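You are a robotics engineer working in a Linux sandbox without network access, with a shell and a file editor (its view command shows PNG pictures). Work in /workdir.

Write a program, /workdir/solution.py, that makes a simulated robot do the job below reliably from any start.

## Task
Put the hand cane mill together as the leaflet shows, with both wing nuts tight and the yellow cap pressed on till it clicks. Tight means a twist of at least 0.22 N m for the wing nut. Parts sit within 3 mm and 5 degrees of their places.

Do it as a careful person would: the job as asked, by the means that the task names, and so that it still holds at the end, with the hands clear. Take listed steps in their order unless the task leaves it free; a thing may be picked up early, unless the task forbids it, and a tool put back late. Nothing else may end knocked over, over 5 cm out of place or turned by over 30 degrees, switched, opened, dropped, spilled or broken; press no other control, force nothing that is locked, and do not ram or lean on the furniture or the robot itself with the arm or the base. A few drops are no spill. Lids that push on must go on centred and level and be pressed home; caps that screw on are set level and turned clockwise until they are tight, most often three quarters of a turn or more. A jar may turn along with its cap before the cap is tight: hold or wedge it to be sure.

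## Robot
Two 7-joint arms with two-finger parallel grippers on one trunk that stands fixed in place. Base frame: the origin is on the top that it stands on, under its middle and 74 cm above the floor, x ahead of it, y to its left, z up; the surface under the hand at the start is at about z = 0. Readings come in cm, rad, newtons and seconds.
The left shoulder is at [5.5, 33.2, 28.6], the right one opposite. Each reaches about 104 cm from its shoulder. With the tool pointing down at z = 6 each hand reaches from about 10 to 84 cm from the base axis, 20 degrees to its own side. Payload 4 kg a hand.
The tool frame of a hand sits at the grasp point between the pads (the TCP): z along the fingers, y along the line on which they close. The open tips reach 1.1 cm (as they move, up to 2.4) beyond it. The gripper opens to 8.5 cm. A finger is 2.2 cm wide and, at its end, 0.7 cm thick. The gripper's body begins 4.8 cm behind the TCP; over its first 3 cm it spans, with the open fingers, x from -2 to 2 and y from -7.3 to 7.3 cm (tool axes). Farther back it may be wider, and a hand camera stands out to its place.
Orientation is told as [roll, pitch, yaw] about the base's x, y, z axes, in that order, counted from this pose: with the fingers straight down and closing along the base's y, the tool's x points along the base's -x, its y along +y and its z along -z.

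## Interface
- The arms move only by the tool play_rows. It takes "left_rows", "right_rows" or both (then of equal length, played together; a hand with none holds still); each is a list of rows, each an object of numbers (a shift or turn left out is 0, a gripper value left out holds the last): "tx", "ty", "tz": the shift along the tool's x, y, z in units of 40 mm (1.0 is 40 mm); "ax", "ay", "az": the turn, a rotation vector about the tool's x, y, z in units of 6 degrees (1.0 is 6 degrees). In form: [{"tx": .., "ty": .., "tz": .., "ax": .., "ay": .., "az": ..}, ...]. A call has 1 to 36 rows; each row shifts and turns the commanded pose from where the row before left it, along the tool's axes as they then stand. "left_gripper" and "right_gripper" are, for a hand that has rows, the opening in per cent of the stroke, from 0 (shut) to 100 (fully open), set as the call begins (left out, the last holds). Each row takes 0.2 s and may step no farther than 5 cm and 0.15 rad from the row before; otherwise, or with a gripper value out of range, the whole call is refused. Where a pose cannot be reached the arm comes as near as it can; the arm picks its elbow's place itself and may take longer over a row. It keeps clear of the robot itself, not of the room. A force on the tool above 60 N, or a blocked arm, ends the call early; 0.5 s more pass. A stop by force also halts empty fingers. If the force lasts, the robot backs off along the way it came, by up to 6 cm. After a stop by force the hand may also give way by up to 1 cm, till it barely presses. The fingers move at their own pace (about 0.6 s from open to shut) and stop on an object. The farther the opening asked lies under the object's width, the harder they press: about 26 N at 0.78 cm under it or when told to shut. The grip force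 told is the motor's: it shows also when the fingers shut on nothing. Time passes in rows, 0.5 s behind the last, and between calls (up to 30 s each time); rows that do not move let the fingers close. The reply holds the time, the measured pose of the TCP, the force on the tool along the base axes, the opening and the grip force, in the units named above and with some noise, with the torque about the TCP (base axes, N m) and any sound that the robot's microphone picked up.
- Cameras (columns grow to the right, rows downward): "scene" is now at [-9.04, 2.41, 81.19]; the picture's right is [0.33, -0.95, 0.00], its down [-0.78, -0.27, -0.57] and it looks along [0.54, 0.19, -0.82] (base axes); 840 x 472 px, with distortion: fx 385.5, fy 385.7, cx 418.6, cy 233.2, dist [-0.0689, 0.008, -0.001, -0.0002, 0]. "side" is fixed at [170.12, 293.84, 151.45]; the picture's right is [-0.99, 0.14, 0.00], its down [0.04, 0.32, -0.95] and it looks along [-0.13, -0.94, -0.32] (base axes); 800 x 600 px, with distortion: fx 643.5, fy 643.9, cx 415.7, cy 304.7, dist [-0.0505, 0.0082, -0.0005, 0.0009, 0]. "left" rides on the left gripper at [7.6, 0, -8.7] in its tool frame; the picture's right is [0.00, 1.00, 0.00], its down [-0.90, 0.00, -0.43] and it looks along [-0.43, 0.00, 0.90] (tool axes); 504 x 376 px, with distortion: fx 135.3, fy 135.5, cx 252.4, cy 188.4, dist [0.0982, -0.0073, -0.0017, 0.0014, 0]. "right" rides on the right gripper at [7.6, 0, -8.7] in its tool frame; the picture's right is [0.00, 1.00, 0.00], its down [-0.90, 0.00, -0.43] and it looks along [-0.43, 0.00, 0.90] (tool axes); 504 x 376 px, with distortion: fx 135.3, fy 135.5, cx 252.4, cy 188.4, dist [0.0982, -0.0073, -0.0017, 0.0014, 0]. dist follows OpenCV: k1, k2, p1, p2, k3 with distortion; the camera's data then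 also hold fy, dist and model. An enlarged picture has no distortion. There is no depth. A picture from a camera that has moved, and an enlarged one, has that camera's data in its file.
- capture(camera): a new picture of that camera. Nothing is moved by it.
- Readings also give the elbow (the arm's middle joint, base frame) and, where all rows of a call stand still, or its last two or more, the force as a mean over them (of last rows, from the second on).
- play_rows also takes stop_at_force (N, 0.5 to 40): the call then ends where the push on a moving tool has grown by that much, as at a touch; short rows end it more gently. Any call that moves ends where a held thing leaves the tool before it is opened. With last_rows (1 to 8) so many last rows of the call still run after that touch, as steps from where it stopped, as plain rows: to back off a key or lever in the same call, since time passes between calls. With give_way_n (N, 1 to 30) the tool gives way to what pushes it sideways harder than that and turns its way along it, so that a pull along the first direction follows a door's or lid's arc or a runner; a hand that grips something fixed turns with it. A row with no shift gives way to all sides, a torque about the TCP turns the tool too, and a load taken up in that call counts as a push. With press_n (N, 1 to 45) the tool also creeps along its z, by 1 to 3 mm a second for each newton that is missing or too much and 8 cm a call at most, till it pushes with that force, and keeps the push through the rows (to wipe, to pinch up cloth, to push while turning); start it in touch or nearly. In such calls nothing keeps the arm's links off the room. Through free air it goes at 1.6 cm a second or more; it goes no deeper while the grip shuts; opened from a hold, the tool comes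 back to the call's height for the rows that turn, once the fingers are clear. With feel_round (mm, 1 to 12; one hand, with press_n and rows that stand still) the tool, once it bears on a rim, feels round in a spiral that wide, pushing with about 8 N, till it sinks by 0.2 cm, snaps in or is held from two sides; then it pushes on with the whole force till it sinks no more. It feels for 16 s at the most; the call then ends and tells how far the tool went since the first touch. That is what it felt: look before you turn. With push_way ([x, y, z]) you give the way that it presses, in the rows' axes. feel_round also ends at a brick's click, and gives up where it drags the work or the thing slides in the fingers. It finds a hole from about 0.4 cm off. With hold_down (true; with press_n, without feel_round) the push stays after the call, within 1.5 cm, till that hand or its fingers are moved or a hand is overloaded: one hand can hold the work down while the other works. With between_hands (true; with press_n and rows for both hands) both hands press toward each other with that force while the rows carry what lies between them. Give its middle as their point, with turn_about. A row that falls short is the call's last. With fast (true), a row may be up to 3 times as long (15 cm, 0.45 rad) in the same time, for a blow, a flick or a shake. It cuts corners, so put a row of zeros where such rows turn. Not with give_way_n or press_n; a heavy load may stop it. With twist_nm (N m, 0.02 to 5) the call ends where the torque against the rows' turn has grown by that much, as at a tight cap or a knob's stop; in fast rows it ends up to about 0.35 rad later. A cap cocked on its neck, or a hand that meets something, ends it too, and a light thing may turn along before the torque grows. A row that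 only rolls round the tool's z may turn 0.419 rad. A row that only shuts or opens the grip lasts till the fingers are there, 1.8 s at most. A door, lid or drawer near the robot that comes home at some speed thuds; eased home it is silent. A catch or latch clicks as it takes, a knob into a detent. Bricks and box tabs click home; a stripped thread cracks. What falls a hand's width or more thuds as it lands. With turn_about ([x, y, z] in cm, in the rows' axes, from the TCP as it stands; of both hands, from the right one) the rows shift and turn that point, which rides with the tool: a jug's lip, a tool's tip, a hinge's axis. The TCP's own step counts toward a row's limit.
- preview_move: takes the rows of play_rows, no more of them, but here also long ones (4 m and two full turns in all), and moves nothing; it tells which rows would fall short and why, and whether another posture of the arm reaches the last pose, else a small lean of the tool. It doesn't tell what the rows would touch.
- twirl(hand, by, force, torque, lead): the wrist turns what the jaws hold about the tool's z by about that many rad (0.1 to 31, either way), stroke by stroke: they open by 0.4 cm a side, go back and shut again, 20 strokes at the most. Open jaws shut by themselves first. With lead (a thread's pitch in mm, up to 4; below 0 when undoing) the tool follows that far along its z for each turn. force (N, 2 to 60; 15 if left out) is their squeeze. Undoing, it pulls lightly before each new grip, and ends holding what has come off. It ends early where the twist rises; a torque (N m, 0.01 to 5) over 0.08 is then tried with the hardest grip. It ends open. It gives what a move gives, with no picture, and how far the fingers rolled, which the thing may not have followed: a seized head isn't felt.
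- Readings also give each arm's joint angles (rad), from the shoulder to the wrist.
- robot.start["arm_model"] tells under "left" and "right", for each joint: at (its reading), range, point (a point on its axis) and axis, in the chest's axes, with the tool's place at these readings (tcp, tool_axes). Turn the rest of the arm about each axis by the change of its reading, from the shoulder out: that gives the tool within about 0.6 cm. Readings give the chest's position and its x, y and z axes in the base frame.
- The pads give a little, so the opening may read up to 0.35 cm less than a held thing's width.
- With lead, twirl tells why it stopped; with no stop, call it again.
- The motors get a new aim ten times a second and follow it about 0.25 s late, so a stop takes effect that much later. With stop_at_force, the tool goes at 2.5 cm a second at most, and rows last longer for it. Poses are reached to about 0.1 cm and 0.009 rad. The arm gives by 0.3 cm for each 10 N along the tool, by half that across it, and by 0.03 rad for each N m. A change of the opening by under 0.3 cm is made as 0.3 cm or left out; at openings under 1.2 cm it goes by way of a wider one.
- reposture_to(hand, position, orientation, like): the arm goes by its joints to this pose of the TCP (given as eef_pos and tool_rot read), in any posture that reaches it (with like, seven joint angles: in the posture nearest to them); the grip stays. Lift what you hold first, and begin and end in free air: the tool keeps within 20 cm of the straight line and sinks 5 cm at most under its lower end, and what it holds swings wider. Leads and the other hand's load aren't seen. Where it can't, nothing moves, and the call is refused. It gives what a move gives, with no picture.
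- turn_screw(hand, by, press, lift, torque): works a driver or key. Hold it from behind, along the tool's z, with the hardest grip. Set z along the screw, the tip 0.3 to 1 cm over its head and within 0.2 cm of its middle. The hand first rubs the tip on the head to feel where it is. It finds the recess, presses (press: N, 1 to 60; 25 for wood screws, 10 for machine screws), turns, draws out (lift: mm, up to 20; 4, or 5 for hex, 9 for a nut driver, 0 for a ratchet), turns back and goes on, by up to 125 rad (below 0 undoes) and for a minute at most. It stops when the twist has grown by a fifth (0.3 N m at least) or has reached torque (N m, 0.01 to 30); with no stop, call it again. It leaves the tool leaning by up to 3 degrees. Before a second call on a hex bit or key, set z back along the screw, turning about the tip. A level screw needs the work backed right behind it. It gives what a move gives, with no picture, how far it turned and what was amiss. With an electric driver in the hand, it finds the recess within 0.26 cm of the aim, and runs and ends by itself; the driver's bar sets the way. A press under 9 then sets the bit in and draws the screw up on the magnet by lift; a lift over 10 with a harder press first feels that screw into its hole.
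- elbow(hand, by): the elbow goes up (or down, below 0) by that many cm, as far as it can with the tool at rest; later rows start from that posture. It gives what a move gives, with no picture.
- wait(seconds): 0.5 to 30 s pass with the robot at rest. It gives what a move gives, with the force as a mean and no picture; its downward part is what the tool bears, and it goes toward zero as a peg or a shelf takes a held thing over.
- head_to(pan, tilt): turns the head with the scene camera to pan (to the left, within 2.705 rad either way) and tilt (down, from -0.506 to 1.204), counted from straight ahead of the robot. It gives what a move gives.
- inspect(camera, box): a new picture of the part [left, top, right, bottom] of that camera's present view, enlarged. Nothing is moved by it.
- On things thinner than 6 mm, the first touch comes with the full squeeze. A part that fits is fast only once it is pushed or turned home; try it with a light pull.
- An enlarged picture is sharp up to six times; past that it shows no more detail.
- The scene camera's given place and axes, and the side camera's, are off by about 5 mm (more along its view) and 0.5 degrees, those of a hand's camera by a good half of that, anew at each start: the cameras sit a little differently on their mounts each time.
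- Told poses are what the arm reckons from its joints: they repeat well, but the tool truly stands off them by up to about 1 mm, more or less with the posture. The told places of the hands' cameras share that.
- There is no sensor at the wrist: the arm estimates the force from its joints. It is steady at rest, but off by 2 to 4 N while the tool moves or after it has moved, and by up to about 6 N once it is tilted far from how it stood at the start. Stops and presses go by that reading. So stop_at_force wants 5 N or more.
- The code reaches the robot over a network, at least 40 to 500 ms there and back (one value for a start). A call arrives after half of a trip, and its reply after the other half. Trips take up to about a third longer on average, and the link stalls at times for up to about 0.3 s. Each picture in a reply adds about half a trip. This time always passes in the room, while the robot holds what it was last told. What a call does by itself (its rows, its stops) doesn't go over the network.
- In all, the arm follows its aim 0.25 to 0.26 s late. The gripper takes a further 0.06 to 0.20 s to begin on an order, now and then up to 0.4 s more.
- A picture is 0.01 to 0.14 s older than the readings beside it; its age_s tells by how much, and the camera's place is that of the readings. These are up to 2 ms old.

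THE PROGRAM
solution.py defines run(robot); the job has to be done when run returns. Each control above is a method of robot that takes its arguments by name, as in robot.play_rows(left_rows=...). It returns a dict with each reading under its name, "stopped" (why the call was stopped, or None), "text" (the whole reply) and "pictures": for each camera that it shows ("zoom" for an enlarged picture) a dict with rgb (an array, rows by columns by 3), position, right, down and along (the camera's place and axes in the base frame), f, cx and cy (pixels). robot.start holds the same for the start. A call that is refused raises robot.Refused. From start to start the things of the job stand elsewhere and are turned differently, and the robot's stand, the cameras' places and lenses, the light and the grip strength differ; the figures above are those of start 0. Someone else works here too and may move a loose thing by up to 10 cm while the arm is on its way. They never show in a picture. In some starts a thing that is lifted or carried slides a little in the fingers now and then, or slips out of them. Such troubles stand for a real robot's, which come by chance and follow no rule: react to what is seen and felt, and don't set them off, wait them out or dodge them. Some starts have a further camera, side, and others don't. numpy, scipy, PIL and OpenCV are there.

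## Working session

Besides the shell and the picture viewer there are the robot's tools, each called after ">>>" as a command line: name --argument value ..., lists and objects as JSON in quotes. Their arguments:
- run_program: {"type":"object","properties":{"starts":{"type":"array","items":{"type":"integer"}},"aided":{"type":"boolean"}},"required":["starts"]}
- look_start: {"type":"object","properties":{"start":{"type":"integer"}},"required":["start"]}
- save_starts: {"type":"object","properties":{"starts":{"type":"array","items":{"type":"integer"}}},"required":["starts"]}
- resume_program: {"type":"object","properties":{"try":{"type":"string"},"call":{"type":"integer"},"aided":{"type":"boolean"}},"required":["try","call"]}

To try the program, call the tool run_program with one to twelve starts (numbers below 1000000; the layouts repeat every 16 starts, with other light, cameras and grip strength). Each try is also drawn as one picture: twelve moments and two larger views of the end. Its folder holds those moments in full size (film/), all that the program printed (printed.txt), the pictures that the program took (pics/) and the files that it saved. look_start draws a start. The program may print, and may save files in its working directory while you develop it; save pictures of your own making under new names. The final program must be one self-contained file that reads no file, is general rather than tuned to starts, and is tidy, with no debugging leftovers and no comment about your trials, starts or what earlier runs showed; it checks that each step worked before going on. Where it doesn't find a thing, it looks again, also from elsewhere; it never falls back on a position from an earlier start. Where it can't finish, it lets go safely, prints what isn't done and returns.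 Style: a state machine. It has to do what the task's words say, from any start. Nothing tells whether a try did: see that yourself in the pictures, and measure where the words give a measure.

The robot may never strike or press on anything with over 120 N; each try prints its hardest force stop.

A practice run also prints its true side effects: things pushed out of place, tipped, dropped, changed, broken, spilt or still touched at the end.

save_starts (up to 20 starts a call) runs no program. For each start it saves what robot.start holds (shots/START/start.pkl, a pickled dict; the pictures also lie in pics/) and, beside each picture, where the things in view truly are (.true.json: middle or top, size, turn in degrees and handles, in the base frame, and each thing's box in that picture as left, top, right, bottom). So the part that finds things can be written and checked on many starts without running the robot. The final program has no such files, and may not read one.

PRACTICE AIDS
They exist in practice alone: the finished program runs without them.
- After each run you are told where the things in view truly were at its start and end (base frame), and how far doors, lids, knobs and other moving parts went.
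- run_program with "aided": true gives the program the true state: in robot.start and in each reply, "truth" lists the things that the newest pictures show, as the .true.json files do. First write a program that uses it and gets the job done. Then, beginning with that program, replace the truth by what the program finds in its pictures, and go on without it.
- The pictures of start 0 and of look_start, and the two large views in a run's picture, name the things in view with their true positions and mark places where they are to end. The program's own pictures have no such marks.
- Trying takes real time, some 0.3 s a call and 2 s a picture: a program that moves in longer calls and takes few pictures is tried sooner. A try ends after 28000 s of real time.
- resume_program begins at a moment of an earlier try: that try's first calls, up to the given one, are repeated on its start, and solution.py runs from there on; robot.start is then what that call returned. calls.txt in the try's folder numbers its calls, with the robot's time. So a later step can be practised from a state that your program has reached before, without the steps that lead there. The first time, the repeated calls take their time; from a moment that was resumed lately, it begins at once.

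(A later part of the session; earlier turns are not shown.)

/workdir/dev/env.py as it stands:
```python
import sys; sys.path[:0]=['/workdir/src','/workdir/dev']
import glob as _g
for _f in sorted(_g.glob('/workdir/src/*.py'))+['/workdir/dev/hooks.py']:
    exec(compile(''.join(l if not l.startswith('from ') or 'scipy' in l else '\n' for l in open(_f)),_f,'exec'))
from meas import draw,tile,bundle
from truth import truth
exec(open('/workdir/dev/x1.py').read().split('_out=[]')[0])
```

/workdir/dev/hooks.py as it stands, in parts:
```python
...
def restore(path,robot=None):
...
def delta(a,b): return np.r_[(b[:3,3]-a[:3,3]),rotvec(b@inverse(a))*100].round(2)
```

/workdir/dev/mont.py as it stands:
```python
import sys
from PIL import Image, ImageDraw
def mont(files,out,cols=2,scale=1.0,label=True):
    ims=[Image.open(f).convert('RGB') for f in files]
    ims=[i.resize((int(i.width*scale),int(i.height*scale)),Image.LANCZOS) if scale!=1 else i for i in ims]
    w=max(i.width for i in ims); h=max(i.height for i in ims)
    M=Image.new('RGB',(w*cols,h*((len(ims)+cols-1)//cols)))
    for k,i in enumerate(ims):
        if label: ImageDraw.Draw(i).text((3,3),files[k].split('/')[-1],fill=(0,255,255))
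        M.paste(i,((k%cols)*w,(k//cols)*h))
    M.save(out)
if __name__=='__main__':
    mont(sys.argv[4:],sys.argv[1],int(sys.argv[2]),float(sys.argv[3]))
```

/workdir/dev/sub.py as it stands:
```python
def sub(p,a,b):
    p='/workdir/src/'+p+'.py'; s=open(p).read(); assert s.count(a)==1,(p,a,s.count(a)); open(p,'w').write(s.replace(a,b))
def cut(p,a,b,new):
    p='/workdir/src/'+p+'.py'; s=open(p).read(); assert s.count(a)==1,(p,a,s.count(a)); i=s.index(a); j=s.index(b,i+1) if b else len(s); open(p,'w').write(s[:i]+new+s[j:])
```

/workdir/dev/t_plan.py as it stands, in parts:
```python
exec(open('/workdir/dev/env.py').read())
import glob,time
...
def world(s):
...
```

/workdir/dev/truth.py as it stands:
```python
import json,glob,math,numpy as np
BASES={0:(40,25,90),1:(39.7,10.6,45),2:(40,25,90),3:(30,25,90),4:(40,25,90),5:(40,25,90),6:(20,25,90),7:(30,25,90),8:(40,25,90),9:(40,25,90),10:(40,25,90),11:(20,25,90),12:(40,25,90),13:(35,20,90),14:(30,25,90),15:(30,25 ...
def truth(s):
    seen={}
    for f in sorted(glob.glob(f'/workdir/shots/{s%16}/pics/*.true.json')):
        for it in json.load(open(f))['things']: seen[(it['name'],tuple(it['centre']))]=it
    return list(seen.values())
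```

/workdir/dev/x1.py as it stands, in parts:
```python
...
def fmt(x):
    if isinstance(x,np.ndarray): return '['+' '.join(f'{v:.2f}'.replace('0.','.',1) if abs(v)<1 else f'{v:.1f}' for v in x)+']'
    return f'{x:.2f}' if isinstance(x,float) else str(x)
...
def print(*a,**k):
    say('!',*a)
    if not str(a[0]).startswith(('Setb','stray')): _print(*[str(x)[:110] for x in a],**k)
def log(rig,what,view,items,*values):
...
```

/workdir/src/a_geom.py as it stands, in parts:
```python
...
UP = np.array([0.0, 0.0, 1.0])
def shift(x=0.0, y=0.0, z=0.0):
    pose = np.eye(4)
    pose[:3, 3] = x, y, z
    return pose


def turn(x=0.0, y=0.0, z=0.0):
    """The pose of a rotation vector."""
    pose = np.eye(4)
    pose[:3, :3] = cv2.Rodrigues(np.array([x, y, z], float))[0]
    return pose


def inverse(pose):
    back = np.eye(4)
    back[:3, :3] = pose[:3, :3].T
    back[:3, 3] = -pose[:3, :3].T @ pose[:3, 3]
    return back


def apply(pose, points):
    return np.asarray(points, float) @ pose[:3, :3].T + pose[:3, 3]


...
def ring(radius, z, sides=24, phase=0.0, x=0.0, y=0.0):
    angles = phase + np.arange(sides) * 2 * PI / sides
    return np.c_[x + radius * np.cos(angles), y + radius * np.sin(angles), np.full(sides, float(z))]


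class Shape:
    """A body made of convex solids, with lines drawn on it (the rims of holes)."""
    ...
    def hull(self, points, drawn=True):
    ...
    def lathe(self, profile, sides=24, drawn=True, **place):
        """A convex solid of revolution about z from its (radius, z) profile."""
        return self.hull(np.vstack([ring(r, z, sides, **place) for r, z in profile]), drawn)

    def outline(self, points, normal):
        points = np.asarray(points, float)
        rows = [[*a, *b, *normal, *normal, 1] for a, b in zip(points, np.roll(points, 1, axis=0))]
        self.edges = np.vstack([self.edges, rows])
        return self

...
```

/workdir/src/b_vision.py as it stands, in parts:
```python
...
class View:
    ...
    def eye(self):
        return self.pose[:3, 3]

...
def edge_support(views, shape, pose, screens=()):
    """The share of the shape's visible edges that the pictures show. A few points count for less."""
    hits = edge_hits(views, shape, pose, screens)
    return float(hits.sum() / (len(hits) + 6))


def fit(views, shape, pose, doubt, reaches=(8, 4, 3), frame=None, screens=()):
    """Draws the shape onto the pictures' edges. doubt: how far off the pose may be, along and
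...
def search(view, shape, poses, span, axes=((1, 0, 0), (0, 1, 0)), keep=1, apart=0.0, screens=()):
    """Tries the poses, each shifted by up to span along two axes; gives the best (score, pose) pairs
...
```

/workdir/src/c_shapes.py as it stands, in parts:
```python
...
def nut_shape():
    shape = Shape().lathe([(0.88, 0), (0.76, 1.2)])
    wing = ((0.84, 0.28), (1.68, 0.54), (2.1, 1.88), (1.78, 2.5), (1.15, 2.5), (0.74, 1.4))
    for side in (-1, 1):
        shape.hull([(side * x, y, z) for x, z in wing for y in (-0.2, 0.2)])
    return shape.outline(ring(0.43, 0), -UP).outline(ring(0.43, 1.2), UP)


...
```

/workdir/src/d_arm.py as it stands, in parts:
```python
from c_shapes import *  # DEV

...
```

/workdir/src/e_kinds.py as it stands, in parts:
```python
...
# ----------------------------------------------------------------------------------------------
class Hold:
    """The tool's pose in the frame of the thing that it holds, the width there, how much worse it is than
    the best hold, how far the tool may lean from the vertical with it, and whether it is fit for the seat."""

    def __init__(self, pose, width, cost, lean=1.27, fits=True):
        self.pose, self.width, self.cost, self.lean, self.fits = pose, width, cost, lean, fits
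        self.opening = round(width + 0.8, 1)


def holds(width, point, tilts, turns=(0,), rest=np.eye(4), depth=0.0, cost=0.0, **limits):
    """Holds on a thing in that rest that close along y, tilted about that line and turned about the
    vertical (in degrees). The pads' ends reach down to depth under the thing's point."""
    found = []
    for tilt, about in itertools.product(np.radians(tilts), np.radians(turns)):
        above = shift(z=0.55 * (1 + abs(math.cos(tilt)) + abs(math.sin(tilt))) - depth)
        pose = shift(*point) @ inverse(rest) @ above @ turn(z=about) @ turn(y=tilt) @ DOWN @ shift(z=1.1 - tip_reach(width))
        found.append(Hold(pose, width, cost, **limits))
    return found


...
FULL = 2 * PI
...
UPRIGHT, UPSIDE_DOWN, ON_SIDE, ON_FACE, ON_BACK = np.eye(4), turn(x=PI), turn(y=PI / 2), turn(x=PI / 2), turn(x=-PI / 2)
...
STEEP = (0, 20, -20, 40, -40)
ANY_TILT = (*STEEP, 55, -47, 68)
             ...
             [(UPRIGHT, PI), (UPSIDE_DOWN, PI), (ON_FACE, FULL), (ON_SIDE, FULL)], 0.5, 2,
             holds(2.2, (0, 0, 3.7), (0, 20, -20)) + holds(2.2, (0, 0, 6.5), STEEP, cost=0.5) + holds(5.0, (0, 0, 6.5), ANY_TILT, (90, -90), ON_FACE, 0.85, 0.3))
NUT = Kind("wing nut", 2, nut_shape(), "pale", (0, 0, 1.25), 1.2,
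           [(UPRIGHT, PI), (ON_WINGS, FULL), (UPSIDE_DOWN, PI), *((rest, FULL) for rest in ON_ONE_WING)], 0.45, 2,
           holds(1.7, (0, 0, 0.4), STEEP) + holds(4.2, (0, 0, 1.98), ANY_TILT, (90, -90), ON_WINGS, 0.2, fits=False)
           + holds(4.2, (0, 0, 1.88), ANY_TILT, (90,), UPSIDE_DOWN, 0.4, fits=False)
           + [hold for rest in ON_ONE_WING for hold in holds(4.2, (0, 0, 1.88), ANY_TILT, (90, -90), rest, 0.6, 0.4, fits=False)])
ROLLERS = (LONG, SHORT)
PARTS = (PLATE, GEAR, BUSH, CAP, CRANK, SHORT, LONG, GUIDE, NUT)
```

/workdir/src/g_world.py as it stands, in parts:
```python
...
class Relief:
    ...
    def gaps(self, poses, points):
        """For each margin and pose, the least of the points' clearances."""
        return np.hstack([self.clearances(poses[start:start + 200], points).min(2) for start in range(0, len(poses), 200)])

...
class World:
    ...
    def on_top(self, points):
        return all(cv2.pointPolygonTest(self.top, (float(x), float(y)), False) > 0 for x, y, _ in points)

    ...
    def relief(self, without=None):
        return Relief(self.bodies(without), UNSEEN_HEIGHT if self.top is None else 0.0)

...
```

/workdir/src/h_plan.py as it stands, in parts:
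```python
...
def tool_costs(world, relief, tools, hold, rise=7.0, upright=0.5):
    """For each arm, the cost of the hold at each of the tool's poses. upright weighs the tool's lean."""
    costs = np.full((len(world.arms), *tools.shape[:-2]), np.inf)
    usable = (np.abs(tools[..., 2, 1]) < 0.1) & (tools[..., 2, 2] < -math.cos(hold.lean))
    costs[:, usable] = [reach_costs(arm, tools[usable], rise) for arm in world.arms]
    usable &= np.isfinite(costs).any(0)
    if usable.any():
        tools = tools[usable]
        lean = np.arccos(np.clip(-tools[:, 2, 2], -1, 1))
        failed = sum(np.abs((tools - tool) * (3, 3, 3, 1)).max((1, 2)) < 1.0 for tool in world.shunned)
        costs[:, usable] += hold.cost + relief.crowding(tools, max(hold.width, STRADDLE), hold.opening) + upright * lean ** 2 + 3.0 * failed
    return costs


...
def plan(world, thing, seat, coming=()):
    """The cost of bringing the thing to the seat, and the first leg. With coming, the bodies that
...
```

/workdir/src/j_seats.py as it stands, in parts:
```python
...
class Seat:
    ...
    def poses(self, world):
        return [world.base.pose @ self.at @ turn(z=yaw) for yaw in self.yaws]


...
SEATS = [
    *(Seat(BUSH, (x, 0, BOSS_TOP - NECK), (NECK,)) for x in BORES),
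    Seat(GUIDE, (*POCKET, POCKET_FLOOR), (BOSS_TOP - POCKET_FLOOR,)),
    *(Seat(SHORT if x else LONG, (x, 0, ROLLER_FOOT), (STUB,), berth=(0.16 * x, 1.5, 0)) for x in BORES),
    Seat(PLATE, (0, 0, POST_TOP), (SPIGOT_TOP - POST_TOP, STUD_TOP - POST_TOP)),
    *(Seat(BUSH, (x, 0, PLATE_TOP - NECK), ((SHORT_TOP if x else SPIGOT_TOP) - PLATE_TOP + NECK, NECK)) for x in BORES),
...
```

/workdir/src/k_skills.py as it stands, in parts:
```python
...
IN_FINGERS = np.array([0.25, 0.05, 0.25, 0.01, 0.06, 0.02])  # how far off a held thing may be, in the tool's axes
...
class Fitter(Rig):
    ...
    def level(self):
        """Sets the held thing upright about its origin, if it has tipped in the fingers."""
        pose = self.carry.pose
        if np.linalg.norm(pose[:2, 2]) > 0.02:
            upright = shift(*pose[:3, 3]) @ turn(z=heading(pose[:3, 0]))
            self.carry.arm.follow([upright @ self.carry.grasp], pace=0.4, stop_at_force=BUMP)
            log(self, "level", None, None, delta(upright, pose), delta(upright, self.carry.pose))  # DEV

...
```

>>> run_program --starts '[17,21,22,23,25,26]'

```text
start 17: the program ran to its end; ended at 1684 s after 736 calls; force stops 0; side effects: none; picture: runs/042_start17/film.png
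truly, at the start (base frame, cm): flanged bush middle [23.2, -32.1, 1.3], turned -171.0 degrees; flanged bush middle [33.4, -20.5, 1.3], turned 101.0 degrees; flanged bush middle [29.2, -5.2, 1.3], turned -36.0 degrees; flanged bush middle [13.3, -23.3, 1.3], turned 6.0 degrees; flanged bush middle [15.9, 5.4, 1.3], turned 118.0 degrees; flanged bush middle [23.4, -27.9, 1.3], turned -86.0 degrees; short-shaft roller middle [17.0, 18.7, 7.7], turned 111.0 degrees; gear middle [54.7, 4.4, 1.2], turned -128.0 degrees; long-shaft roller middle [44.9, -6.2, 9.4], turned -173.0 degrees; gear middle [70.0, 17.2, 1.2], turned 131.0 degrees; short-shaft roller middle [25.9, -18.1, 2.6], turned -126.0 degrees; gear middle [57.2, 49.9, 1.2], turned 84.0 degrees; bearing plate middle [40.1, 24.6, 0.7], turned -139.0 degrees; crank middle [64.1, 43.6, 3.9], turned -112.0 degrees; cane guide middle [54.9, 37.5, 4.5], turned 140.0 degrees; wing nut middle [87.6, 33.4, 0.7], turned 39.0 degrees
truly, at the end (base frame, cm): flanged bush middle [35.0, 6.7, 4.6], turned 128.0 degrees; flanged bush middle [38.8, 10.6, 15.6], turned -4.0 degrees; flanged bush middle [42.8, 14.5, 4.6], turned -6.0 degrees; flanged bush middle [42.8, 14.5, 15.6], turned -7.0 degrees; flanged bush middle [38.8, 10.6, 4.6], turned 71.0 degrees; flanged bush middle [35.0, 6.7, 15.6], turned 52.0 degrees; short-shaft roller middle [35.0, 6.6, 11.5], turned 25.0 degrees; gear middle [35.0, 6.7, 18.0], turned 80.0 degrees; long-shaft roller middle [38.8, 10.6, 13.2], turned -71.0 degrees; gear middle [38.8, 10.6, 18.0], turned -124.0 degrees; short-shaft roller middle [42.9, 14.5, 11.5], turned 17.0 degrees; gear middle [42.9, 14.5, 18.0], turned 129.0 degrees; bearing plate middle [38.9, 10.6, 14.9], turned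 -135.0 degrees; crank middle [42.5, 14.9, 22.9], turned 49.0 degrees; cane guide middle [40.1, 5.5, 7.7], turned -135.0 degrees; wing nut middle [47.7, 19.4, 16.8], turned 49.0 degrees
The mill is put together.

start 21: the program ran to its end; ended at 2356 s after 1140 calls; force stops 11, the hardest at 76 N; side effects: none; picture: runs/042_start21/film.png
truly, at the start (base frame, cm): flanged bush middle [61.4, -5.0, 1.3], turned 93.0 degrees; flanged bush middle [31.0, 21.1, 1.3], turned -146.0 degrees; flanged bush middle [62.8, 28.7, 1.3], turned -120.0 degrees; flanged bush middle [48.5, 5.2, 1.3], turned -77.0 degrees; flanged bush middle [50.4, 22.5, 1.3], turned 51.0 degrees; flanged bush middle [57.7, 5.4, 1.3], turned -141.0 degrees; short-shaft roller middle [45.5, -29.6, 2.6], turned 7.0 degrees; gear middle [43.7, 45.3, 1.2], turned 43.0 degrees; long-shaft roller middle [25.2, 7.4, 9.4], turned 86.0 degrees; gear middle [31.8, 34.8, 1.2], turned -89.0 degrees; short-shaft roller middle [54.5, -10.1, 7.7], turned -21.0 degrees; gear middle [53.9, 74.1, 1.2], turned -67.0 degrees; bearing plate middle [56.5, 25.0, 0.7], turned 90.0 degrees; crank middle [36.8, 65.0, 3.9], turned 111.0 degrees; cane guide middle [47.2, 56.0, 4.5], turned -154.0 degrees; wing nut middle [32.9, 76.9, 0.7], turned -106.0 degrees
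truly, at the end (base frame, cm): flanged bush middle [40.0, 25.0, 15.6], turned -39.0 degrees; flanged bush middle [40.0, 30.6, 15.6], turned -67.0 degrees; flanged bush middle [40.0, 19.5, 4.6], turned -180.0 degrees; flanged bush middle [40.0, 25.0, 4.6], turned -36.0 degrees; flanged bush middle [40.0, 19.6, 15.6], turned 22.0 degrees; flanged bush middle [40.0, 30.5, 4.6], turned -52.0 degrees; short-shaft roller middle [40.0, 30.5, 11.5], turned -180.0 degrees; gear middle [43.7, 45.3, 1.2], turned 43.0 degrees; long-shaft roller middle [40.0, 25.0, 13.2], turned 180.0 degrees; gear middle [31.8, 34.8, 1.2], turned -89.0 degrees; short-shaft roller middle [40.0, 19.6, 11.5], turned 15.0 degrees; gear middle [53.9, 74.1, 1.2], turned -67.0 degrees; bearing plate middle [39.9, 25.1, 14.9], turned 90.0 degrees; crank middle [36.8, 65.0, 3.9], turned 111.0 degrees; cane guide middle [44.5, 22.3, 7.7], turned -91.0 degrees; wing nut middle [40.0, 37.5, 17.6], turned 151.0 degrees
Not fitted: wing nut, gear, gear, gear, crank, cap

start 22: the program ran to its end; ended at 1080 s after 476 calls; force stops 0; side effects: none; picture: runs/042_start22/film.png
truly, at the start (base frame, cm): flanged bush middle [26.7, 2.0, 1.3], turned -22.0 degrees; flanged bush middle [10.1, 14.0, 1.3], turned -170.0 degrees; flanged bush middle [31.7, -7.2, 1.3], turned -145.0 degrees; flanged bush middle [31.5, -15.6, 1.3], turned 44.0 degrees; flanged bush middle [40.1, -4.6, 1.3], turned -161.0 degrees; flanged bush middle [25.2, -11.1, 1.3], turned -140.0 degrees; short-shaft roller middle [5.9, -19.9, 7.7], turned -90.0 degrees; gear middle [27.6, 44.9, 1.2], turned -73.0 degrees; long-shaft roller middle [34.4, 3.3, 9.4], turned -119.0 degrees; gear middle [41.1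, 52.2, 1.2], turned -157.0 degrees; short-shaft roller middle [22.1, -26.2, 7.7], turned -106.0 degrees; gear middle [16.0, 48.9, 1.2], turned -100.0 degrees; bearing plate middle [33.8, 23.0, 0.7], turned 91.0 degrees; crank middle [9.7, 57.2, 3.9], turned 180.0 degrees; cane guide middle [17.1, 75.9, 4.5], turned 58.0 degrees; wing nut middle [30.6, 79.4, 0.7], turned 5.0 degrees
truly, at the end (base frame, cm): flanged bush middle [20.0, 25.0, 15.6], turned -97.0 degrees; flanged bush middle [20.0, 30.5, 15.6], turned -52.0 degrees; flanged bush middle [20.1, 19.5, 15.6], turned -31.0 degrees; flanged bush middle [20.0, 30.5, 4.6], turned -158.0 degrees; flanged bush middle [20.1, 19.5, 4.6], turned 175.0 degrees; short-shaft roller middle [20.0, 30.5, 11.5], turned -105.0 degrees; gear middle [27.6, 44.9, 1.2], turned -73.0 degrees; long-shaft roller middle [20.0, 25.1, 13.2], turned 91.0 degrees; gear middle [41.1, 52.2, 1.2], turned -157.0 degrees; short-shaft roller middle [20.1, 19.5, 11.5], turned 149.0 degrees; gear middle [16.0, 48.9, 1.2], turned -100.0 degrees; bearing plate middle [20.1, 25.0, 14.9], turned 90.0 degrees; crank middle [9.7, 57.2, 3.9], turned 180.0 degrees; cane guide middle [24.5, 22.2, 7.7], turned -90.0 degrees; wing nut middle [30.6, 76.2, 0.8], turned -25.0 degrees; wing nut middle [20.0, 12.5, 16.8], turned 125.0 degrees
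Not fitted: wing nut, gear, gear, gear, crank, cap

start 23: the program ran to its end; ended at 341 s after 146 calls; force stops 0; side effects: none; picture: runs/042_start23/film.png
truly, at the start (base frame, cm): flanged bush middle [39.8, 5.1, 1.3], turned 81.0 degrees; flanged bush middle [39.1, -2.1, 1.3], turned -174.0 degrees; flanged bush middle [50.9, -10.4, 1.3], turned -167.0 degrees; flanged bush middle [18.2, 11.8, 1.3], turned -176.0 degrees; flanged bush middle [45.4, 14.0, 1.3], turned -89.0 degrees; flanged bush middle [8.2, 8.7, 1.3], turned -26.0 degrees; short-shaft roller middle [47.9, 5.2, 7.7], turned -144.0 degrees; gear middle [20.6, 26.4, 1.2], turned -95.0 degrees; long-shaft roller middle [41.1, -8.8, 9.4], turned 83.0 degrees; gear middle [40.2, 55.9, 1.2], turned 179.0 degrees; short-shaft roller middle [35.4, -20.3, 7.7], turned -88.0 degrees; gear middle [26.9, 43.9, 1.2], turned -58.0 degrees; bearing plate middle [45.8, 34.8, 0.7], turned 68.0 degrees; crank middle [44.8, 72.9, 3.9], turned 72.0 degrees; cane guide middle [29.3, 69.1, 4.5], turned -78.0 degrees; wing nut middle [33.5, 79.3, 0.7], turned 24.0 degrees
truly, at the end (base frame, cm): flanged bush middle [39.8, 5.1, 1.3], turned 81.0 degrees; flanged bush middle [30.0, 30.6, 4.6], turned 10.0 degrees; flanged bush middle [30.0, 25.0, 4.6], turned 179.0 degrees; flanged bush middle [18.2, 11.8, 1.3], turned -176.0 degrees; flanged bush middle [30.0, 19.6, 4.6], turned 128.0 degrees; flanged bush middle [8.2, 8.7, 1.3], turned -26.0 degrees; short-shaft roller middle [47.9, 5.2, 7.7], turned -144.0 degrees; gear middle [49.1, 20.6, 1.2], turned -150.0 degrees; long-shaft roller middle [41.1, -8.8, 9.4], turned 83.0 degrees; gear middle [40.2, 55.9, 1.2], turned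 179.0 degrees; short-shaft roller middle [35.4, -20.3, 7.7], turned -88.0 degrees; gear middle [26.9, 43.9, 1.2], turned -58.0 degrees; bearing plate middle [45.8, 34.8, 0.7], turned 68.0 degrees; crank middle [44.8, 72.9, 3.9], turned 72.0 degrees; cane guide middle [30.2, 50.3, 2.5], turned -143.0 degrees; wing nut middle [33.5, 79.3, 0.7], turned 24.0 degrees
Not fitted: cane guide, long roller, short roller, short roller, plate, bush, bush, bush, wing nut, wing nut,

start 25: the program ran to its end; ended at 1519 s after 628 calls; force stops 0; side effects: none; picture: runs/042_start25/film.png
truly, at the start (base frame, cm): flanged bush middle [62.5, 34.2, 1.3], turned -30.0 degrees; flanged bush middle [49.8, -14.3, 1.3], turned 102.0 degrees; flanged bush middle [21.2, 20.1, 1.3], turned -139.0 degrees; flanged bush middle [61.6, 17.8, 1.3], turned 126.0 degrees; flanged bush middle [54.0, -8.5, 1.3], turned -154.0 degrees; flanged bush middle [18.4, -21.6, 1.3], turned -158.0 degrees; short-shaft roller middle [50.1, 3.8, 2.6], turned 93.0 degrees; gear middle [29.1, 24.9, 1.2], turned 165.0 degrees; long-shaft roller middle [24.3, 8.6, 9.4], turned 34.0 degrees; gear middle [59.2, 44.2, 1.2], turned -12.0 degrees; short-shaft roller middle [42.6, -3.7, 7.7], turned -89.0 degrees; gear middle [29.8, 74.6, 1.2], turned -78.0 degrees; bearing plate middle [53.3, 21.5, 0.7], turned -84.0 degrees; crank middle [28.6, 47.6, 3.9], turned -71.0 degrees; cane guide middle [41.6, 56.3, 4.5], turned 60.0 degrees; wing nut middle [43.4, 75.9, 0.7], turned 99.0 degrees
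truly, at the end (base frame, cm): flanged bush middle [40.0, 19.6, 4.6], turned 126.0 degrees; flanged bush middle [40.0, 30.5, 4.6], turned -33.0 degrees; flanged bush middle [40.0, 30.6, 15.6], turned 10.0 degrees; flanged bush middle [40.0, 19.5, 15.6], turned -173.0 degrees; flanged bush middle [40.0, 24.9, 4.6], turned -113.0 degrees; flanged bush middle [39.9, 25.0, 15.6], turned -113.0 degrees; short-shaft roller middle [40.0, 30.6, 11.5], turned -179.0 degrees; gear middle [40.0, 30.6, 18.0], turned -6.0 degrees; long-shaft roller middle [39.9, 25.0, 13.2], turned 151.0 degrees; gear middle [40.0, 19.5, 18.0], turned 174.0 degrees; short-shaft roller middle [40.0, 19.5, 11.5], turned 0.0 degrees; gear middle [39.9, 25.1, 18.0], turned 94.0 degrees; bearing plate middle [40.0, 25.0, 14.9], turned -90.0 degrees; crank middle [39.7, 30.8, 22.8], turned 91.0 degrees; cane guide middle [44.5, 22.3, 7.7], turned 90.0 degrees; wing nut middle [40.0, 37.5, 16.8], turned -72.0 degrees
The mill is put together.

start 26: the program ran to its end; ended at 1575 s after 650 calls; force stops 0; side effects: none; picture: runs/042_start26/film.png
truly, at the start (base frame, cm): flanged bush middle [53.6, -13.0, 1.3], turned 103.0 degrees; flanged bush middle [54.2, 23.8, 1.3], turned 172.0 degrees; flanged bush middle [47.5, -23.7, 1.3], turned 90.0 degrees; flanged bush middle [33.9, -26.7, 1.3], turned 131.0 degrees; flanged bush middle [58.5, -3.9, 1.3], turned -67.0 degrees; flanged bush middle [60.9, -16.2, 1.3], turned 54.0 degrees; short-shaft roller middle [46.1, -8.9, 7.7], turned -5.0 degrees; gear middle [48.3, 62.6, 1.2], turned -24.0 degrees; long-shaft roller middle [51.0, 1.8, 9.4], turned -8.0 degrees; gear middle [47.8, 44.2, 1.2], turned 76.0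 degrees; short-shaft roller middle [50.7, 11.5, 7.7], turned 47.0 degrees; gear middle [57.9, 40.8, 1.2], turned 49.0 degrees; bearing plate middle [22.1, 23.7, 0.7], turned -119.0 degrees; crank middle [31.6, 47.2, 3.9], turned -177.0 degrees; cane guide middle [61.1, 66.7, 4.5], turned -104.0 degrees; wing nut middle [43.3, 51.3, 0.7], turned 9.0 degrees
truly, at the end (base frame, cm): flanged bush middle [40.0, 24.9, 15.5], turned -21.0 degrees; flanged bush middle [40.0, 19.5, 4.6], turned 174.0 degrees; flanged bush middle [40.0, 30.6, 4.6], turned -110.0 degrees; flanged bush middle [40.0, 30.5, 15.6], turned 134.0 degrees; flanged bush middle [40.0, 24.9, 4.6], turned -47.0 degrees; flanged bush middle [40.0, 19.4, 15.6], turned 98.0 degrees; short-shaft roller middle [40.0, 30.6, 11.5], turned 122.0 degrees; gear middle [40.0, 24.9, 18.0], turned 102.0 degrees; long-shaft roller middle [40.0, 24.9, 13.2], turned 94.0 degrees; gear middle [40.0, 19.4, 18.0], turned -114.0 degrees; short-shaft roller middle [40.0, 19.4, 11.5], turned 119.0 degrees; gear middle [40.0, 30.6, 18.0], turned -6.0 degrees; bearing plate middle [40.0, 25.0, 14.9], turned 90.0 degrees; crank middle [39.7, 30.5, 22.9], turned 94.0 degrees; cane guide middle [44.5, 22.3, 7.7], turned 90.0 degrees; wing nut middle [40.0, 12.5, 16.8], turned 63.0 degrees
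The mill is put together.
```

```bash
cd /workdir && python3 dev/sum.py 042 | sed 's/stopped in row [0-9]* ([a-z]* hand): //g' | cut -c1-900
```

```text
042_start17 calls 734 t1638.90: [261 s9] the held thing left ; [261 s9] bush is not in fingers; [274 s9] the held thing left ; [274 s9] bush is not in fingers; [385 s11] the held thing left ; [385 s11] left arm was held thing left t; [546 s12] wing nut lies another way; [560 s12] feel>.90; [734 s17] The mill is put together.
042_start21 calls 1138 t2348.30: [119 s3] feel>-.05; [173 s6] feel>.02; [209 s7] heard: thud; [209 s7] the held thing left ; [209 s7] left arm was held thing left t; [301 s11] the held thing left ; [301 s11] wing nut is not in fingers; [335 s11] feel>1.0; [338 s11] feel>1.0; [340 s11] wing nut is not in fingers; [427 s11] heard: thud; [427 s11] the held thing left ; [427 s11] left arm was held thing left t; [514 s11] wing nut lies another way; [597 s11] the held thing left ; [597 s11] wing nut is not in fingers; [684 s11] the held thing left ; [684 s11] wing nut is not in fingers; [794 s11] the force on the too; [797 s11] feel>2.4; [808 s11] feel>1.7; [819 s11] feel>1.6; [825 s11] the force on the too; [827 s11] the force on the too; [830 s11] feel>3.1; [834 s11] the force on the too; [836 s11] the force on the too; [839 s11] feel>3.1; [844 s11] the force on the too; [846 s11] the force 
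042_start22 calls 474 t1072.00: [77 s1] bush is not where it was; [127 s3] feel>-.03; [212 s7] feel>-.12; [234 s8] feel>.04; [235 s8] bush has turned in fingers; [254 s8] heard: thud; [254 s8] the held thing left ; [254 s8] left arm was held thing left t; [352 s11] the held thing left ; [352 s11] left arm was held thing left t; [381 s11] the held thing left; [381 s11] wing nut is not in fingers; [400 s11] feel>.74; [474 s12] Not fitted: wing nut, gear, gear, gear, crank, cap
042_start23 calls 144 t331.80: [92 s1] the held thing left; [92 s1] bush is not in fingers; [138 s3] the held thing left; [138 s3] left arm was held thing left ; [144 s3] Not fitted: cane guide, long roller, short roller, short rol
042_start25 calls 626 t1472.00: [51 sNone] twisted; [229 s7] feel>-.16; [445 s12] feel>1.3; [453 s12] feel>.81; [592 s16] feel>.48; [626 s17] The mill is put together.
042_start26 calls 648 t1522.50: [201 s7] feel>-.04; [255 s10] bush is not where it was; [325 s11] feel>1.1; [405 s12] heard: thud; [405 s12] the held thing left ; [405 s12] left arm was held thing left t; [465 s12] feel>.94; [469 s12] feel>1.0; [473 s12] feel>1.0; [591 s15] feel>2.1; [648 s17] The mill is put together.
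```

```bash
cd /workdir && f(){ sed -n "$2" runs/042_start$1/log.txt | sed 's/it sank and bears again, or is held from two/S/; s/stopped in row [0-9]* ([a-z]* hand): //' | cut -c1-125 | grep -v ' down '; }; f 21 '/^32[0-9] /p;/^33[0-9] /p;/^34[0-9] /p'; echo; f 26 '/^45[5-9] /p;/^4[67][0-9] /p'; echo; f 22 '/^47[0-9] /p'; f 23 '/^14[0-9] /p'; grep -h " pull " runs/042*/log.txt | sed 's/stopped in row//; s/([a-z]* hand).*  *\[\(.*\)\] \[/ \1 [/' | cut -c1-100 | head -4
```

```text
322 sight 0.65 [-.05 -.00 .00 .00 .00 -1.2]
322 CHOOSE 11 wing nut 0.60 ('wing nut', '[54.8 -1.4 1.3]', 'left', False, 0, 0, None) 725.60
325 sight 0.63 [.00 .07 .00 -.00 -.00 .50]
329 check 0.68 [.17 -.01 -.32 -.14 -2.5 -1.1] 1.67 -3.30
332 check 0.75 [-.05 -.02 .09 1.6 1.5 1.1] 1.67 -1.00
332 aim 0.71 [.12 -.10 -.02 -.00 .00 -.18]
333 line 1 [.02 .03 .03 .66 .24 -.42]
334 lower True 1.64
335 feel S  [-.15 .25 1.0 -.34 .55 -.42]
336 check 0.70 [.02 .01 -.10 -.94 -1.0 3.4] 1.67 0.10
337 lower True 1.11
338 feel None [-.12 .26 1.0 -3.0 -.23 -1.6]
339 check 0.68 [-.03 -.02 -.04 .87 1.2 3.9] 1.67 9.20
340 lower True 1.07
344 seek 0.00 [40.1 12.6 .00] ['wing nut']
347 seek 0.00 [51.0 2.0 .00] ['wing nut']

458 check 0.66 [.19 .05 -.23 -.25 -2.5 1.4] 1.67 1.50
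461 check 0.78 [-.02 -.01 .23 1.4 1.6 4.7] 1.64 2.70
461 aim 0.78 [-.09 .08 .06 .00 .00 -.27]
463 line 2 [-.04 .03 .00 -.20 .56 -1.0]
464 lower True 1.54
465 feel S  [-.07 .14 .94 -.10 -2.4 1.1]
466 check 0.34 [.06 .03 -.05 .73 -.89 3.3] 1.55 2.40
467 level [.00 .00 .00 -1.2 -2.2 .01] [-.04 -.00 .04 -.60 .38 .23]
468 lower True 1.03
469 feel S  [-.11 .19 1.0 .76 -.39 -2.4]
470 check 0.35 [.04 .01 -.02 .81 -4.5 1.6] 1.52 2.70
471 level [.00 .00 .00 -3.4 -2.1 .01] [.01 .01 .02 -.46 .33 .03]
472 lower True 1.04
473 feel None [-.09 .18 1.0 .95 .20 -5.2]
474 check 0.40 [-.02 -.04 .03 -.75 -2.7 3.3] 1.52 4.30
475 lower True 0.99

471 sits 0.58 [-.30 -.19 -.13 -7.8 7.8 24.7]
474 sits 0.83 [.03 -.09 .68 -1.4 -.20 38.4]
474 CHOOSE 12 wing nut inf ('wing nut', '[30.8 76.0 .76]', 'left', False, 95, 3, None) 1072.00
144 seek 0.00 [39.7 49.4 .00] []
144 CHOOSE 3 cane guide inf ('cane guide', '[30.3 50.3 2.5]', 'left', False, 90, 3, None) 331.80
456 pull  4  .00 .00 .00 .21 -.07 -.20 [2.4 2.1 2.0]
579 pull  4  -.01 .00 .01 -.03 -.10 -.00 [-1.2 1.6 .30]
939 pull  3  .00 .00 .00 .00 .00 .00 [-.10 1.4 -1.5]
419 pull  4  .00 .00 .00 -.00 -.00 -.50 [-1.7 .30 -.50]
```

```bash
cd /workdir/runs && python3 ../dev/mont.py /tmp/m.png 3 0.56 042_start21/329_check.jpg 042_start21/332_aim.jpg 042_start26/458_check.jpg 042_start26/466_check.jpg 042_start21/339_check.jpg 042_start22/471_sits.jpg; cd ..; cat > dev/stat2.py <<'E'
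import sys,glob,re,collections,numpy as np
np.set_printoptions(precision=2,suppress=True,linewidth=200)
S=collections.defaultdict(list); big=[]
for n in sys.argv[1:]:
  for d in glob.glob(f'/workdir/runs/{n}*'):
    k=None
    for l in open(d+'/log.txt'):
        w=l.split()
        if len(w)>2 and w[1]=='CHOOSE':
            m=re.search(r"\('([a-z ]+)'.*(False|True), (\d+), (\w+),",l); k=m and (m.group(1),m.group(4)); i=0
        elif len(w)>2 and w[1] in('lower',): i=9
        elif len(w)>2 and w[1]=='check' and k and i<2:
            v=[float(x) for x in re.search(r'\[(.*)\]',l).group(1).split()]; S[k+(i,)].append(v); i+=1
            if (max(map(abs,v[:3]))>0.25 or max(map(abs,v[3:]))>6) and k[0]!='wing nut': big.append((k[0][:5],i,v))
for k in sorted(S):
    if len(S[k])>5 and k[2]==0: print(k,len(S[k]),np.median(S[k],0)[:3],np.std(S[k],0))
print(big)
E
python3 dev/stat2.py 042
```

```text
('bush', '0', 0) 31 [ 0.    0.01 -0.01] [0.03 0.04 0.05 0.29 0.45 0.35]
('cane guide', '0', 0) 6 [-0.03 -0.01  0.04] [0.05 0.04 0.06 0.18 0.22 0.41]
('gear', '0', 0) 10 [-0.01  0.    0.01] [0.06 0.02 0.04 0.29 0.21 0.49]
('plate', '0', 0) 6 [0.01 0.   0.04] [0.03 0.02 0.02 0.22 0.16 0.12]
('short roller', '0', 0) 10 [ 0.03 -0.01 -0.06] [0.05 0.03 0.05 0.19 0.58 0.92]
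('wing nut', '0', 0) 10 [ 0.18  0.01 -0.29] [0.09 0.03 0.14 0.32 0.59 0.8 ]
('wing nut', '1', 0) 16 [ 0.08  0.   -0.16] [0.06 0.03 0.12 0.7  1.22 0.92]
[('bush', 2, [-0.08, -0.01, 0.41, -0.51, -0.6, 0.6]), ('plate', 2, [0.13, 0.0, 0.3, -0.14, 2.6, 0.42]), ('gear', 2, [-0.07, -0.0, 0.3, -0.62, 4.7, 0.23]), ('gear', 2, [0.16, -0.01, 0.64, 0.08, 8.3, 0.82])]
```

View /tmp/m.png

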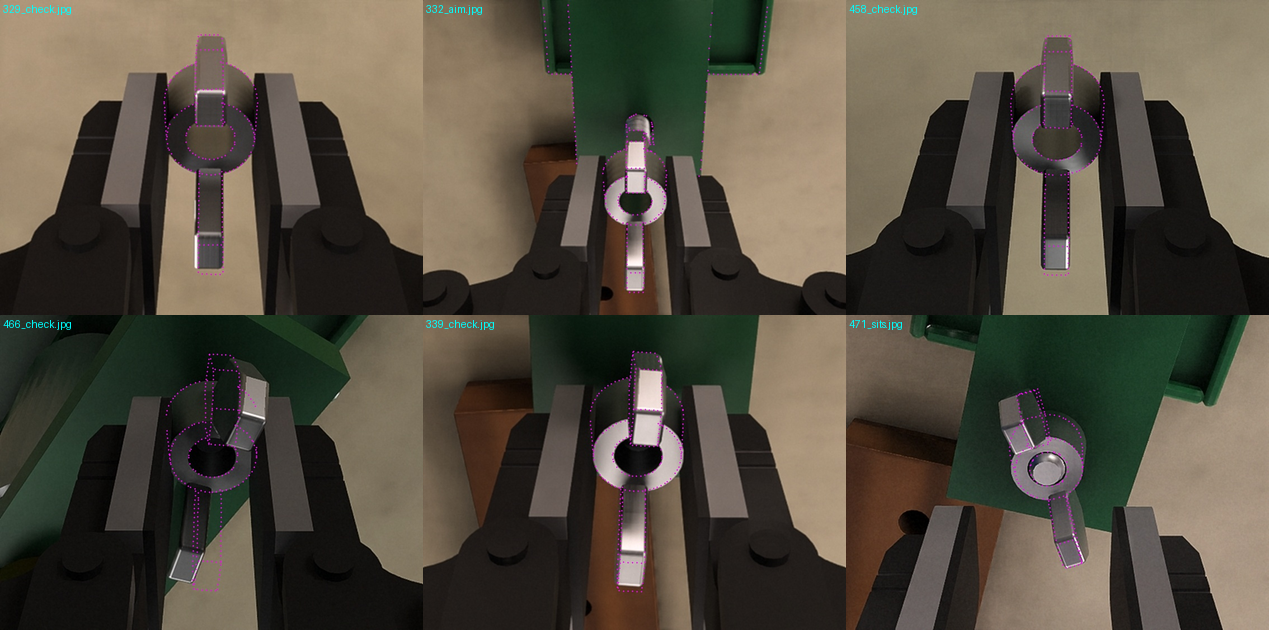

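```bash
cd /workdir && cat > dev/t_nut.py <<'E'
exec(open('/workdir/dev/env.py').read())
import glob,re
data=[]
for d in sorted(glob.glob('runs/042*')+glob.glob('runs/039_start1[78]')):
    k=None; i=9
    for l in open(d+'/log.txt'):
        w=l.split()
        if len(w)>2 and w[1]=='CHOOSE': m=re.search(r"\('([a-z ]+)'.*(False|True), (\d+), (\w+),",l); k=m and (m.group(1),m.group(4)); i=0
        elif k and k[0]=='wing nut' and k[1] in '01' and len(w)>2 and w[1] in('sight','check') and i<2 and float(w[2])>0.55:
            if w[1]=='sight' and i: continue
            v,items=restore(f'{d}/{int(w[0]):03d}_{w[1]}.pkl'); pose=items[0][1]
            if w[1]=='check':
                dl=np.array([float(x) for x in re.search(r'\[(.*)\]',l).group(1).split()]); pads=v.screens[0][1]@shift(z=1.2)
                pose=pads@inverse(shift(*dl[:3])@turn(*dl[3:]/100))@inverse(pads)@pose
            i+=1; data.append([v,pose,k[1],w[1]])
data=[x for g in ('0sight','0check','1sight','1check') for x in [y for y in data if y[2]+y[3]==g][:6]]
print(len(data))
def mk(p):
    s=Shape().lathe([(p[0],0),(p[1],p[2])]); wing=p[5:17].reshape(6,2)
    for side in(-1,1): s.hull([(side*x,y,z) for x,z in wing for y in(-p[4],p[4])])
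    return s.outline(ring(p[3],0),-UP).outline(ring(p[3],p[2]),UP)
p=np.array([.88,.76,1.2,.43,.2,.84,.28,1.68,.54,2.1,1.88,1.78,2.5,1.15,2.5,.74,1.4])
def score(p):
    s=mk(p); return np.mean([edge_support([v],s,q) for v,q,_,_ in data])
for it,step in enumerate((0.04,0.03,0.03,0.015,0.015)):
    s=mk(p)
    for x in data: x[1]=fit([x[0]],s,x[1],np.array([.1,.1,.01,.01,.01,.02]),(6,4,3))
    b=score(p)
    for k in range(len(p)):
        for sg in(1,-1):
            while True:
                q=p.copy(); q[k]+=sg*step; c=score(q)
                if c>b+1e-4: p,b=q,c
                else: break
    print(round(b,3),p,flush=True)
s=mk(p)
for g in ('0check','1check'):
    D=[]
    for v,q,a,b in data:
        if a+b==g:
            pads=v.screens[0][1]@shift(z=1.2); f=fit([v],s,q,IN_FINGERS,(12,8,5,3),pads); D.append(delta(np.eye(4),inverse(pads)@f@inverse(q)@pads))
    print(g,np.mean(D,0),np.std(D,0))
E
python3 dev/t_nut.py
```

```text
24
0.695 [0.88 0.8  1.24 0.43 0.2  0.84 0.28 1.68 0.54 2.06 1.84 1.78 2.5  1.15 2.5  0.74 1.4 ]
0.745 [0.88 0.8  1.24 0.43 0.2  0.84 0.31 1.68 0.54 2.06 1.84 1.78 2.5  1.15 2.47 0.71 1.37]
0.754 [0.88 0.8  1.24 0.43 0.2  0.84 0.31 1.68 0.54 2.06 1.81 1.81 2.5  1.15 2.47 0.71 1.37]
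0.766 [0.88  0.8   1.24  0.43  0.2   0.84  0.31  1.695 0.54  2.06  1.825 1.81  2.5   1.15  2.455 0.695 1.355]
0.775 [0.88  0.8   1.24  0.43  0.2   0.84  0.295 1.695 0.54  2.06  1.825 1.81  2.5   1.15  2.455 0.695 1.355]
0check [ 0.002  0.    -0.002  0.022 -0.093 -0.045] [0.011 0.    0.016 0.055 0.095 0.057]
1check [ 0.018  0.002 -0.022  0.135 -0.288 -0.063] [0.045 0.004 0.057 0.727 0.754 0.158]
```

```bash
cd /workdir && python3 - <<'E'
exec(open('/workdir/dev/sub.py').read())
cut('c_shapes','    shape = Shape().lathe([(0.88, 0), (0.76, 1.2)])','    for side in (-1, 1):','''    shape = Shape().lathe([(0.88, 0), (0.8, 1.24)])
    wing = ((0.84, 0.3), (1.7, 0.54), (2.06, 1.83), (1.81, 2.5), (1.15, 2.45), (0.7, 1.35))
''')
sub('c_shapes','outline(ring(0.43, 1.2), UP)','outline(ring(0.43, 1.24), UP)')
cut('e_kinds','class Hold:','def holds(','''class Hold:
    """The tool's pose in the frame of the thing that it holds, the width there, and how much worse it is than
    the best hold. lean and roll: how far the tool may stand from the vertical with it, and its closing line
    from the level. fits: whether it does for fitting the part."""

    def __init__(self, pose, width, cost, lean=1.27, roll=0.1, fits=True):
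        self.pose, self.width, self.cost, self.lean, self.roll, self.fits = pose, width, cost, lean, roll, fits
        self.opening = round(width + 0.8, 1)


''')
sub('h_plan','(np.abs(tools[..., 2, 1]) < 0.1)','(np.abs(tools[..., 2, 1]) < hold.roll)')
sub('e_kinds','rest, 0.6, 0.4, fits=False)])','rest, 0.6, 0.4, roll=0.25, fits=False)])')
cut('e_kinds','             holds(2.2, (0, 0, 3.7)','NUT = Kind','''             holds(2.2, (0, 0, 3.7), (0, 20, -20)) + holds(2.2, (0, 0, 6.5), STEEP, cost=0.5)
             + holds(2.2, (0, 0, 3.0), STEEP, rest=UPSIDE_DOWN) + holds(2.2, (0, 0, 3.8), (0, 45, -45), (0, 180), ON_SIDE, 0.8, 0.3)
             + holds(5.0, (0, 0, 6.5), ANY_TILT, (90, -90), ON_FACE, 0.85, 0.3))
''')
E
cat > dev/t_drop.py <<'E'
exec(open('/workdir/dev/t_plan.py').read().split("if __name__")[0])
import collections
rng=np.random.default_rng(int(sys.argv[1])); N=int(sys.argv[2]); res=collections.defaultdict(list)
for kind in [k for k in PARTS if len(sys.argv)<4 or k.name[:4] in sys.argv[3:]]:
  for rest in range(len(kind.rests)):
    for n in range(N):
        s=int(rng.integers(16)); W=world(s)
        idx=rng.choice([i for i,x in enumerate(SEATS) if x.kind is kind])
        for seat in SEATS[:idx]:
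            th=[t for t in W.loose if t.kind is seat.kind][0]; W.loose.remove(th); th.pose=seat.poses(W)[0]; th.rest=0; W.seated[seat]=th
        th=[t for t in W.loose if t.kind is kind][0]; R=W.relief(th); p0=th.middle; p1=W.base.middle
        while True:
            p=p0+(p1-p0)*rng.random()+rng.normal(0,5,3)
            pose=shift(*p[:2])@turn(z=rng.uniform(0,FULL))@kind.rests[rest][0]
            if R.gaps([pose],kind.cloud)[0,0]>-0.05 and W.on_top(apply(pose,kind.corners)[::7]): break
        th.pose,th.rest=pose,rest; out=''
        for k in range(7):
            cost,leg=plan(W,th,SEATS[idx])
            if not np.isfinite(cost): out+=f'FAIL(L{s} s{idx} {fmt(apply(inverse(W.base.pose),th.middle)[:2])})'; break
            if leg.rest is None: break
            out+='D' if leg.dragged else str(leg.rest); th.pose,th.rest=leg.end,leg.rest
        else: out+='LOOP'
        res[kind.name[:5],rest].append(out or '-')
    print(kind.name[:5],rest,' '.join(res[kind.name[:5],rest]),flush=True)
E
(timeout 560 python3 dev/t_drop.py 1 5 plat gear bush cap cran > /tmp/p1.txt 2>&1 &  timeout 560 python3 dev/t_drop.py 2 5 shor long cane wing > /tmp/p2.txt 2>&1; wait); cat /tmp/p1.txt /tmp/p2.txt
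```

```text
plate 0 - - - D -
gear 0 - - - - -
gear 1 2 2 2 2 2
gear 2 D - 0 2 2
bush 0 - - - - -
bush 1 3 3 13 3 3
bush 2 - - - - -
bush 3 - 2 2 3 D
cap 0 0 - 0 - -
cap 1 FAIL(L9 s17 [23.1 -8.1]) FAIL(L6 s17 [17.2 -9.5]) FAIL(L8 s17 [24.9 2.7]) FAIL(L1 s17 [13.9 -11.1]) FAIL(L9 s17 [12.3 -15.5])
cap 2 FAIL(L14 s17 [36.8 -10.3]) FAIL(L5 s17 [17.9 9.6]) FAIL(L9 s17 [10.7 -13.5]) FAIL(L13 s17 [23.7 -18.5]) FAIL(L2 s17 [26.4 -4.7])
crank 0 - - - - -
crank 1 FAIL(L13 s16 [28.7 -.39]) FAIL(L10 s16 [22.6 8.3]) FAIL(L12 s16 [19.5 -5.7]) FAIL(L6 s16 [34.0 8.2]) FAIL(L15 s16 [20.0 -6.2])
crank 2 FAIL(L0 s16 [26.6 -3.3]) FAIL(L8 s16 [21.1 -12.5]) FAIL(L0 s16 [41.1 -8.0]) FAIL(L10 s16 [-2.2 -13.3]) FAIL(L9 s16 [20.5 10.0])
short 0 - - - - -
short 1 FAIL(L6 s5 [-9.6 10.7]) 10 0 10 0
long  0 - - - - -
long  1 - 1 D 0 1
cane  0 - - - - -
cane  1 3 2 3 2 3
cane  2 2 2 2 0 0
cane  3 - 0 - - 3
wing  0 0 - 0 - 0
wing  1 0 10 0 0 D10
wing  2 FAIL(L12 s12 [2.9 -15.3]) FAIL(L0 s11 [32.3 -6.5]) FAIL(L13 s11 [23.7 15.8]) FAIL(L12 s11 [41.7 4.4]) FAIL(L11 s11 [22.5 -4.9])
wing  3 0 0 0 0 0
wing  4 40 40 FAIL(L9 s11 [23.1 14.7]) 0 0
```

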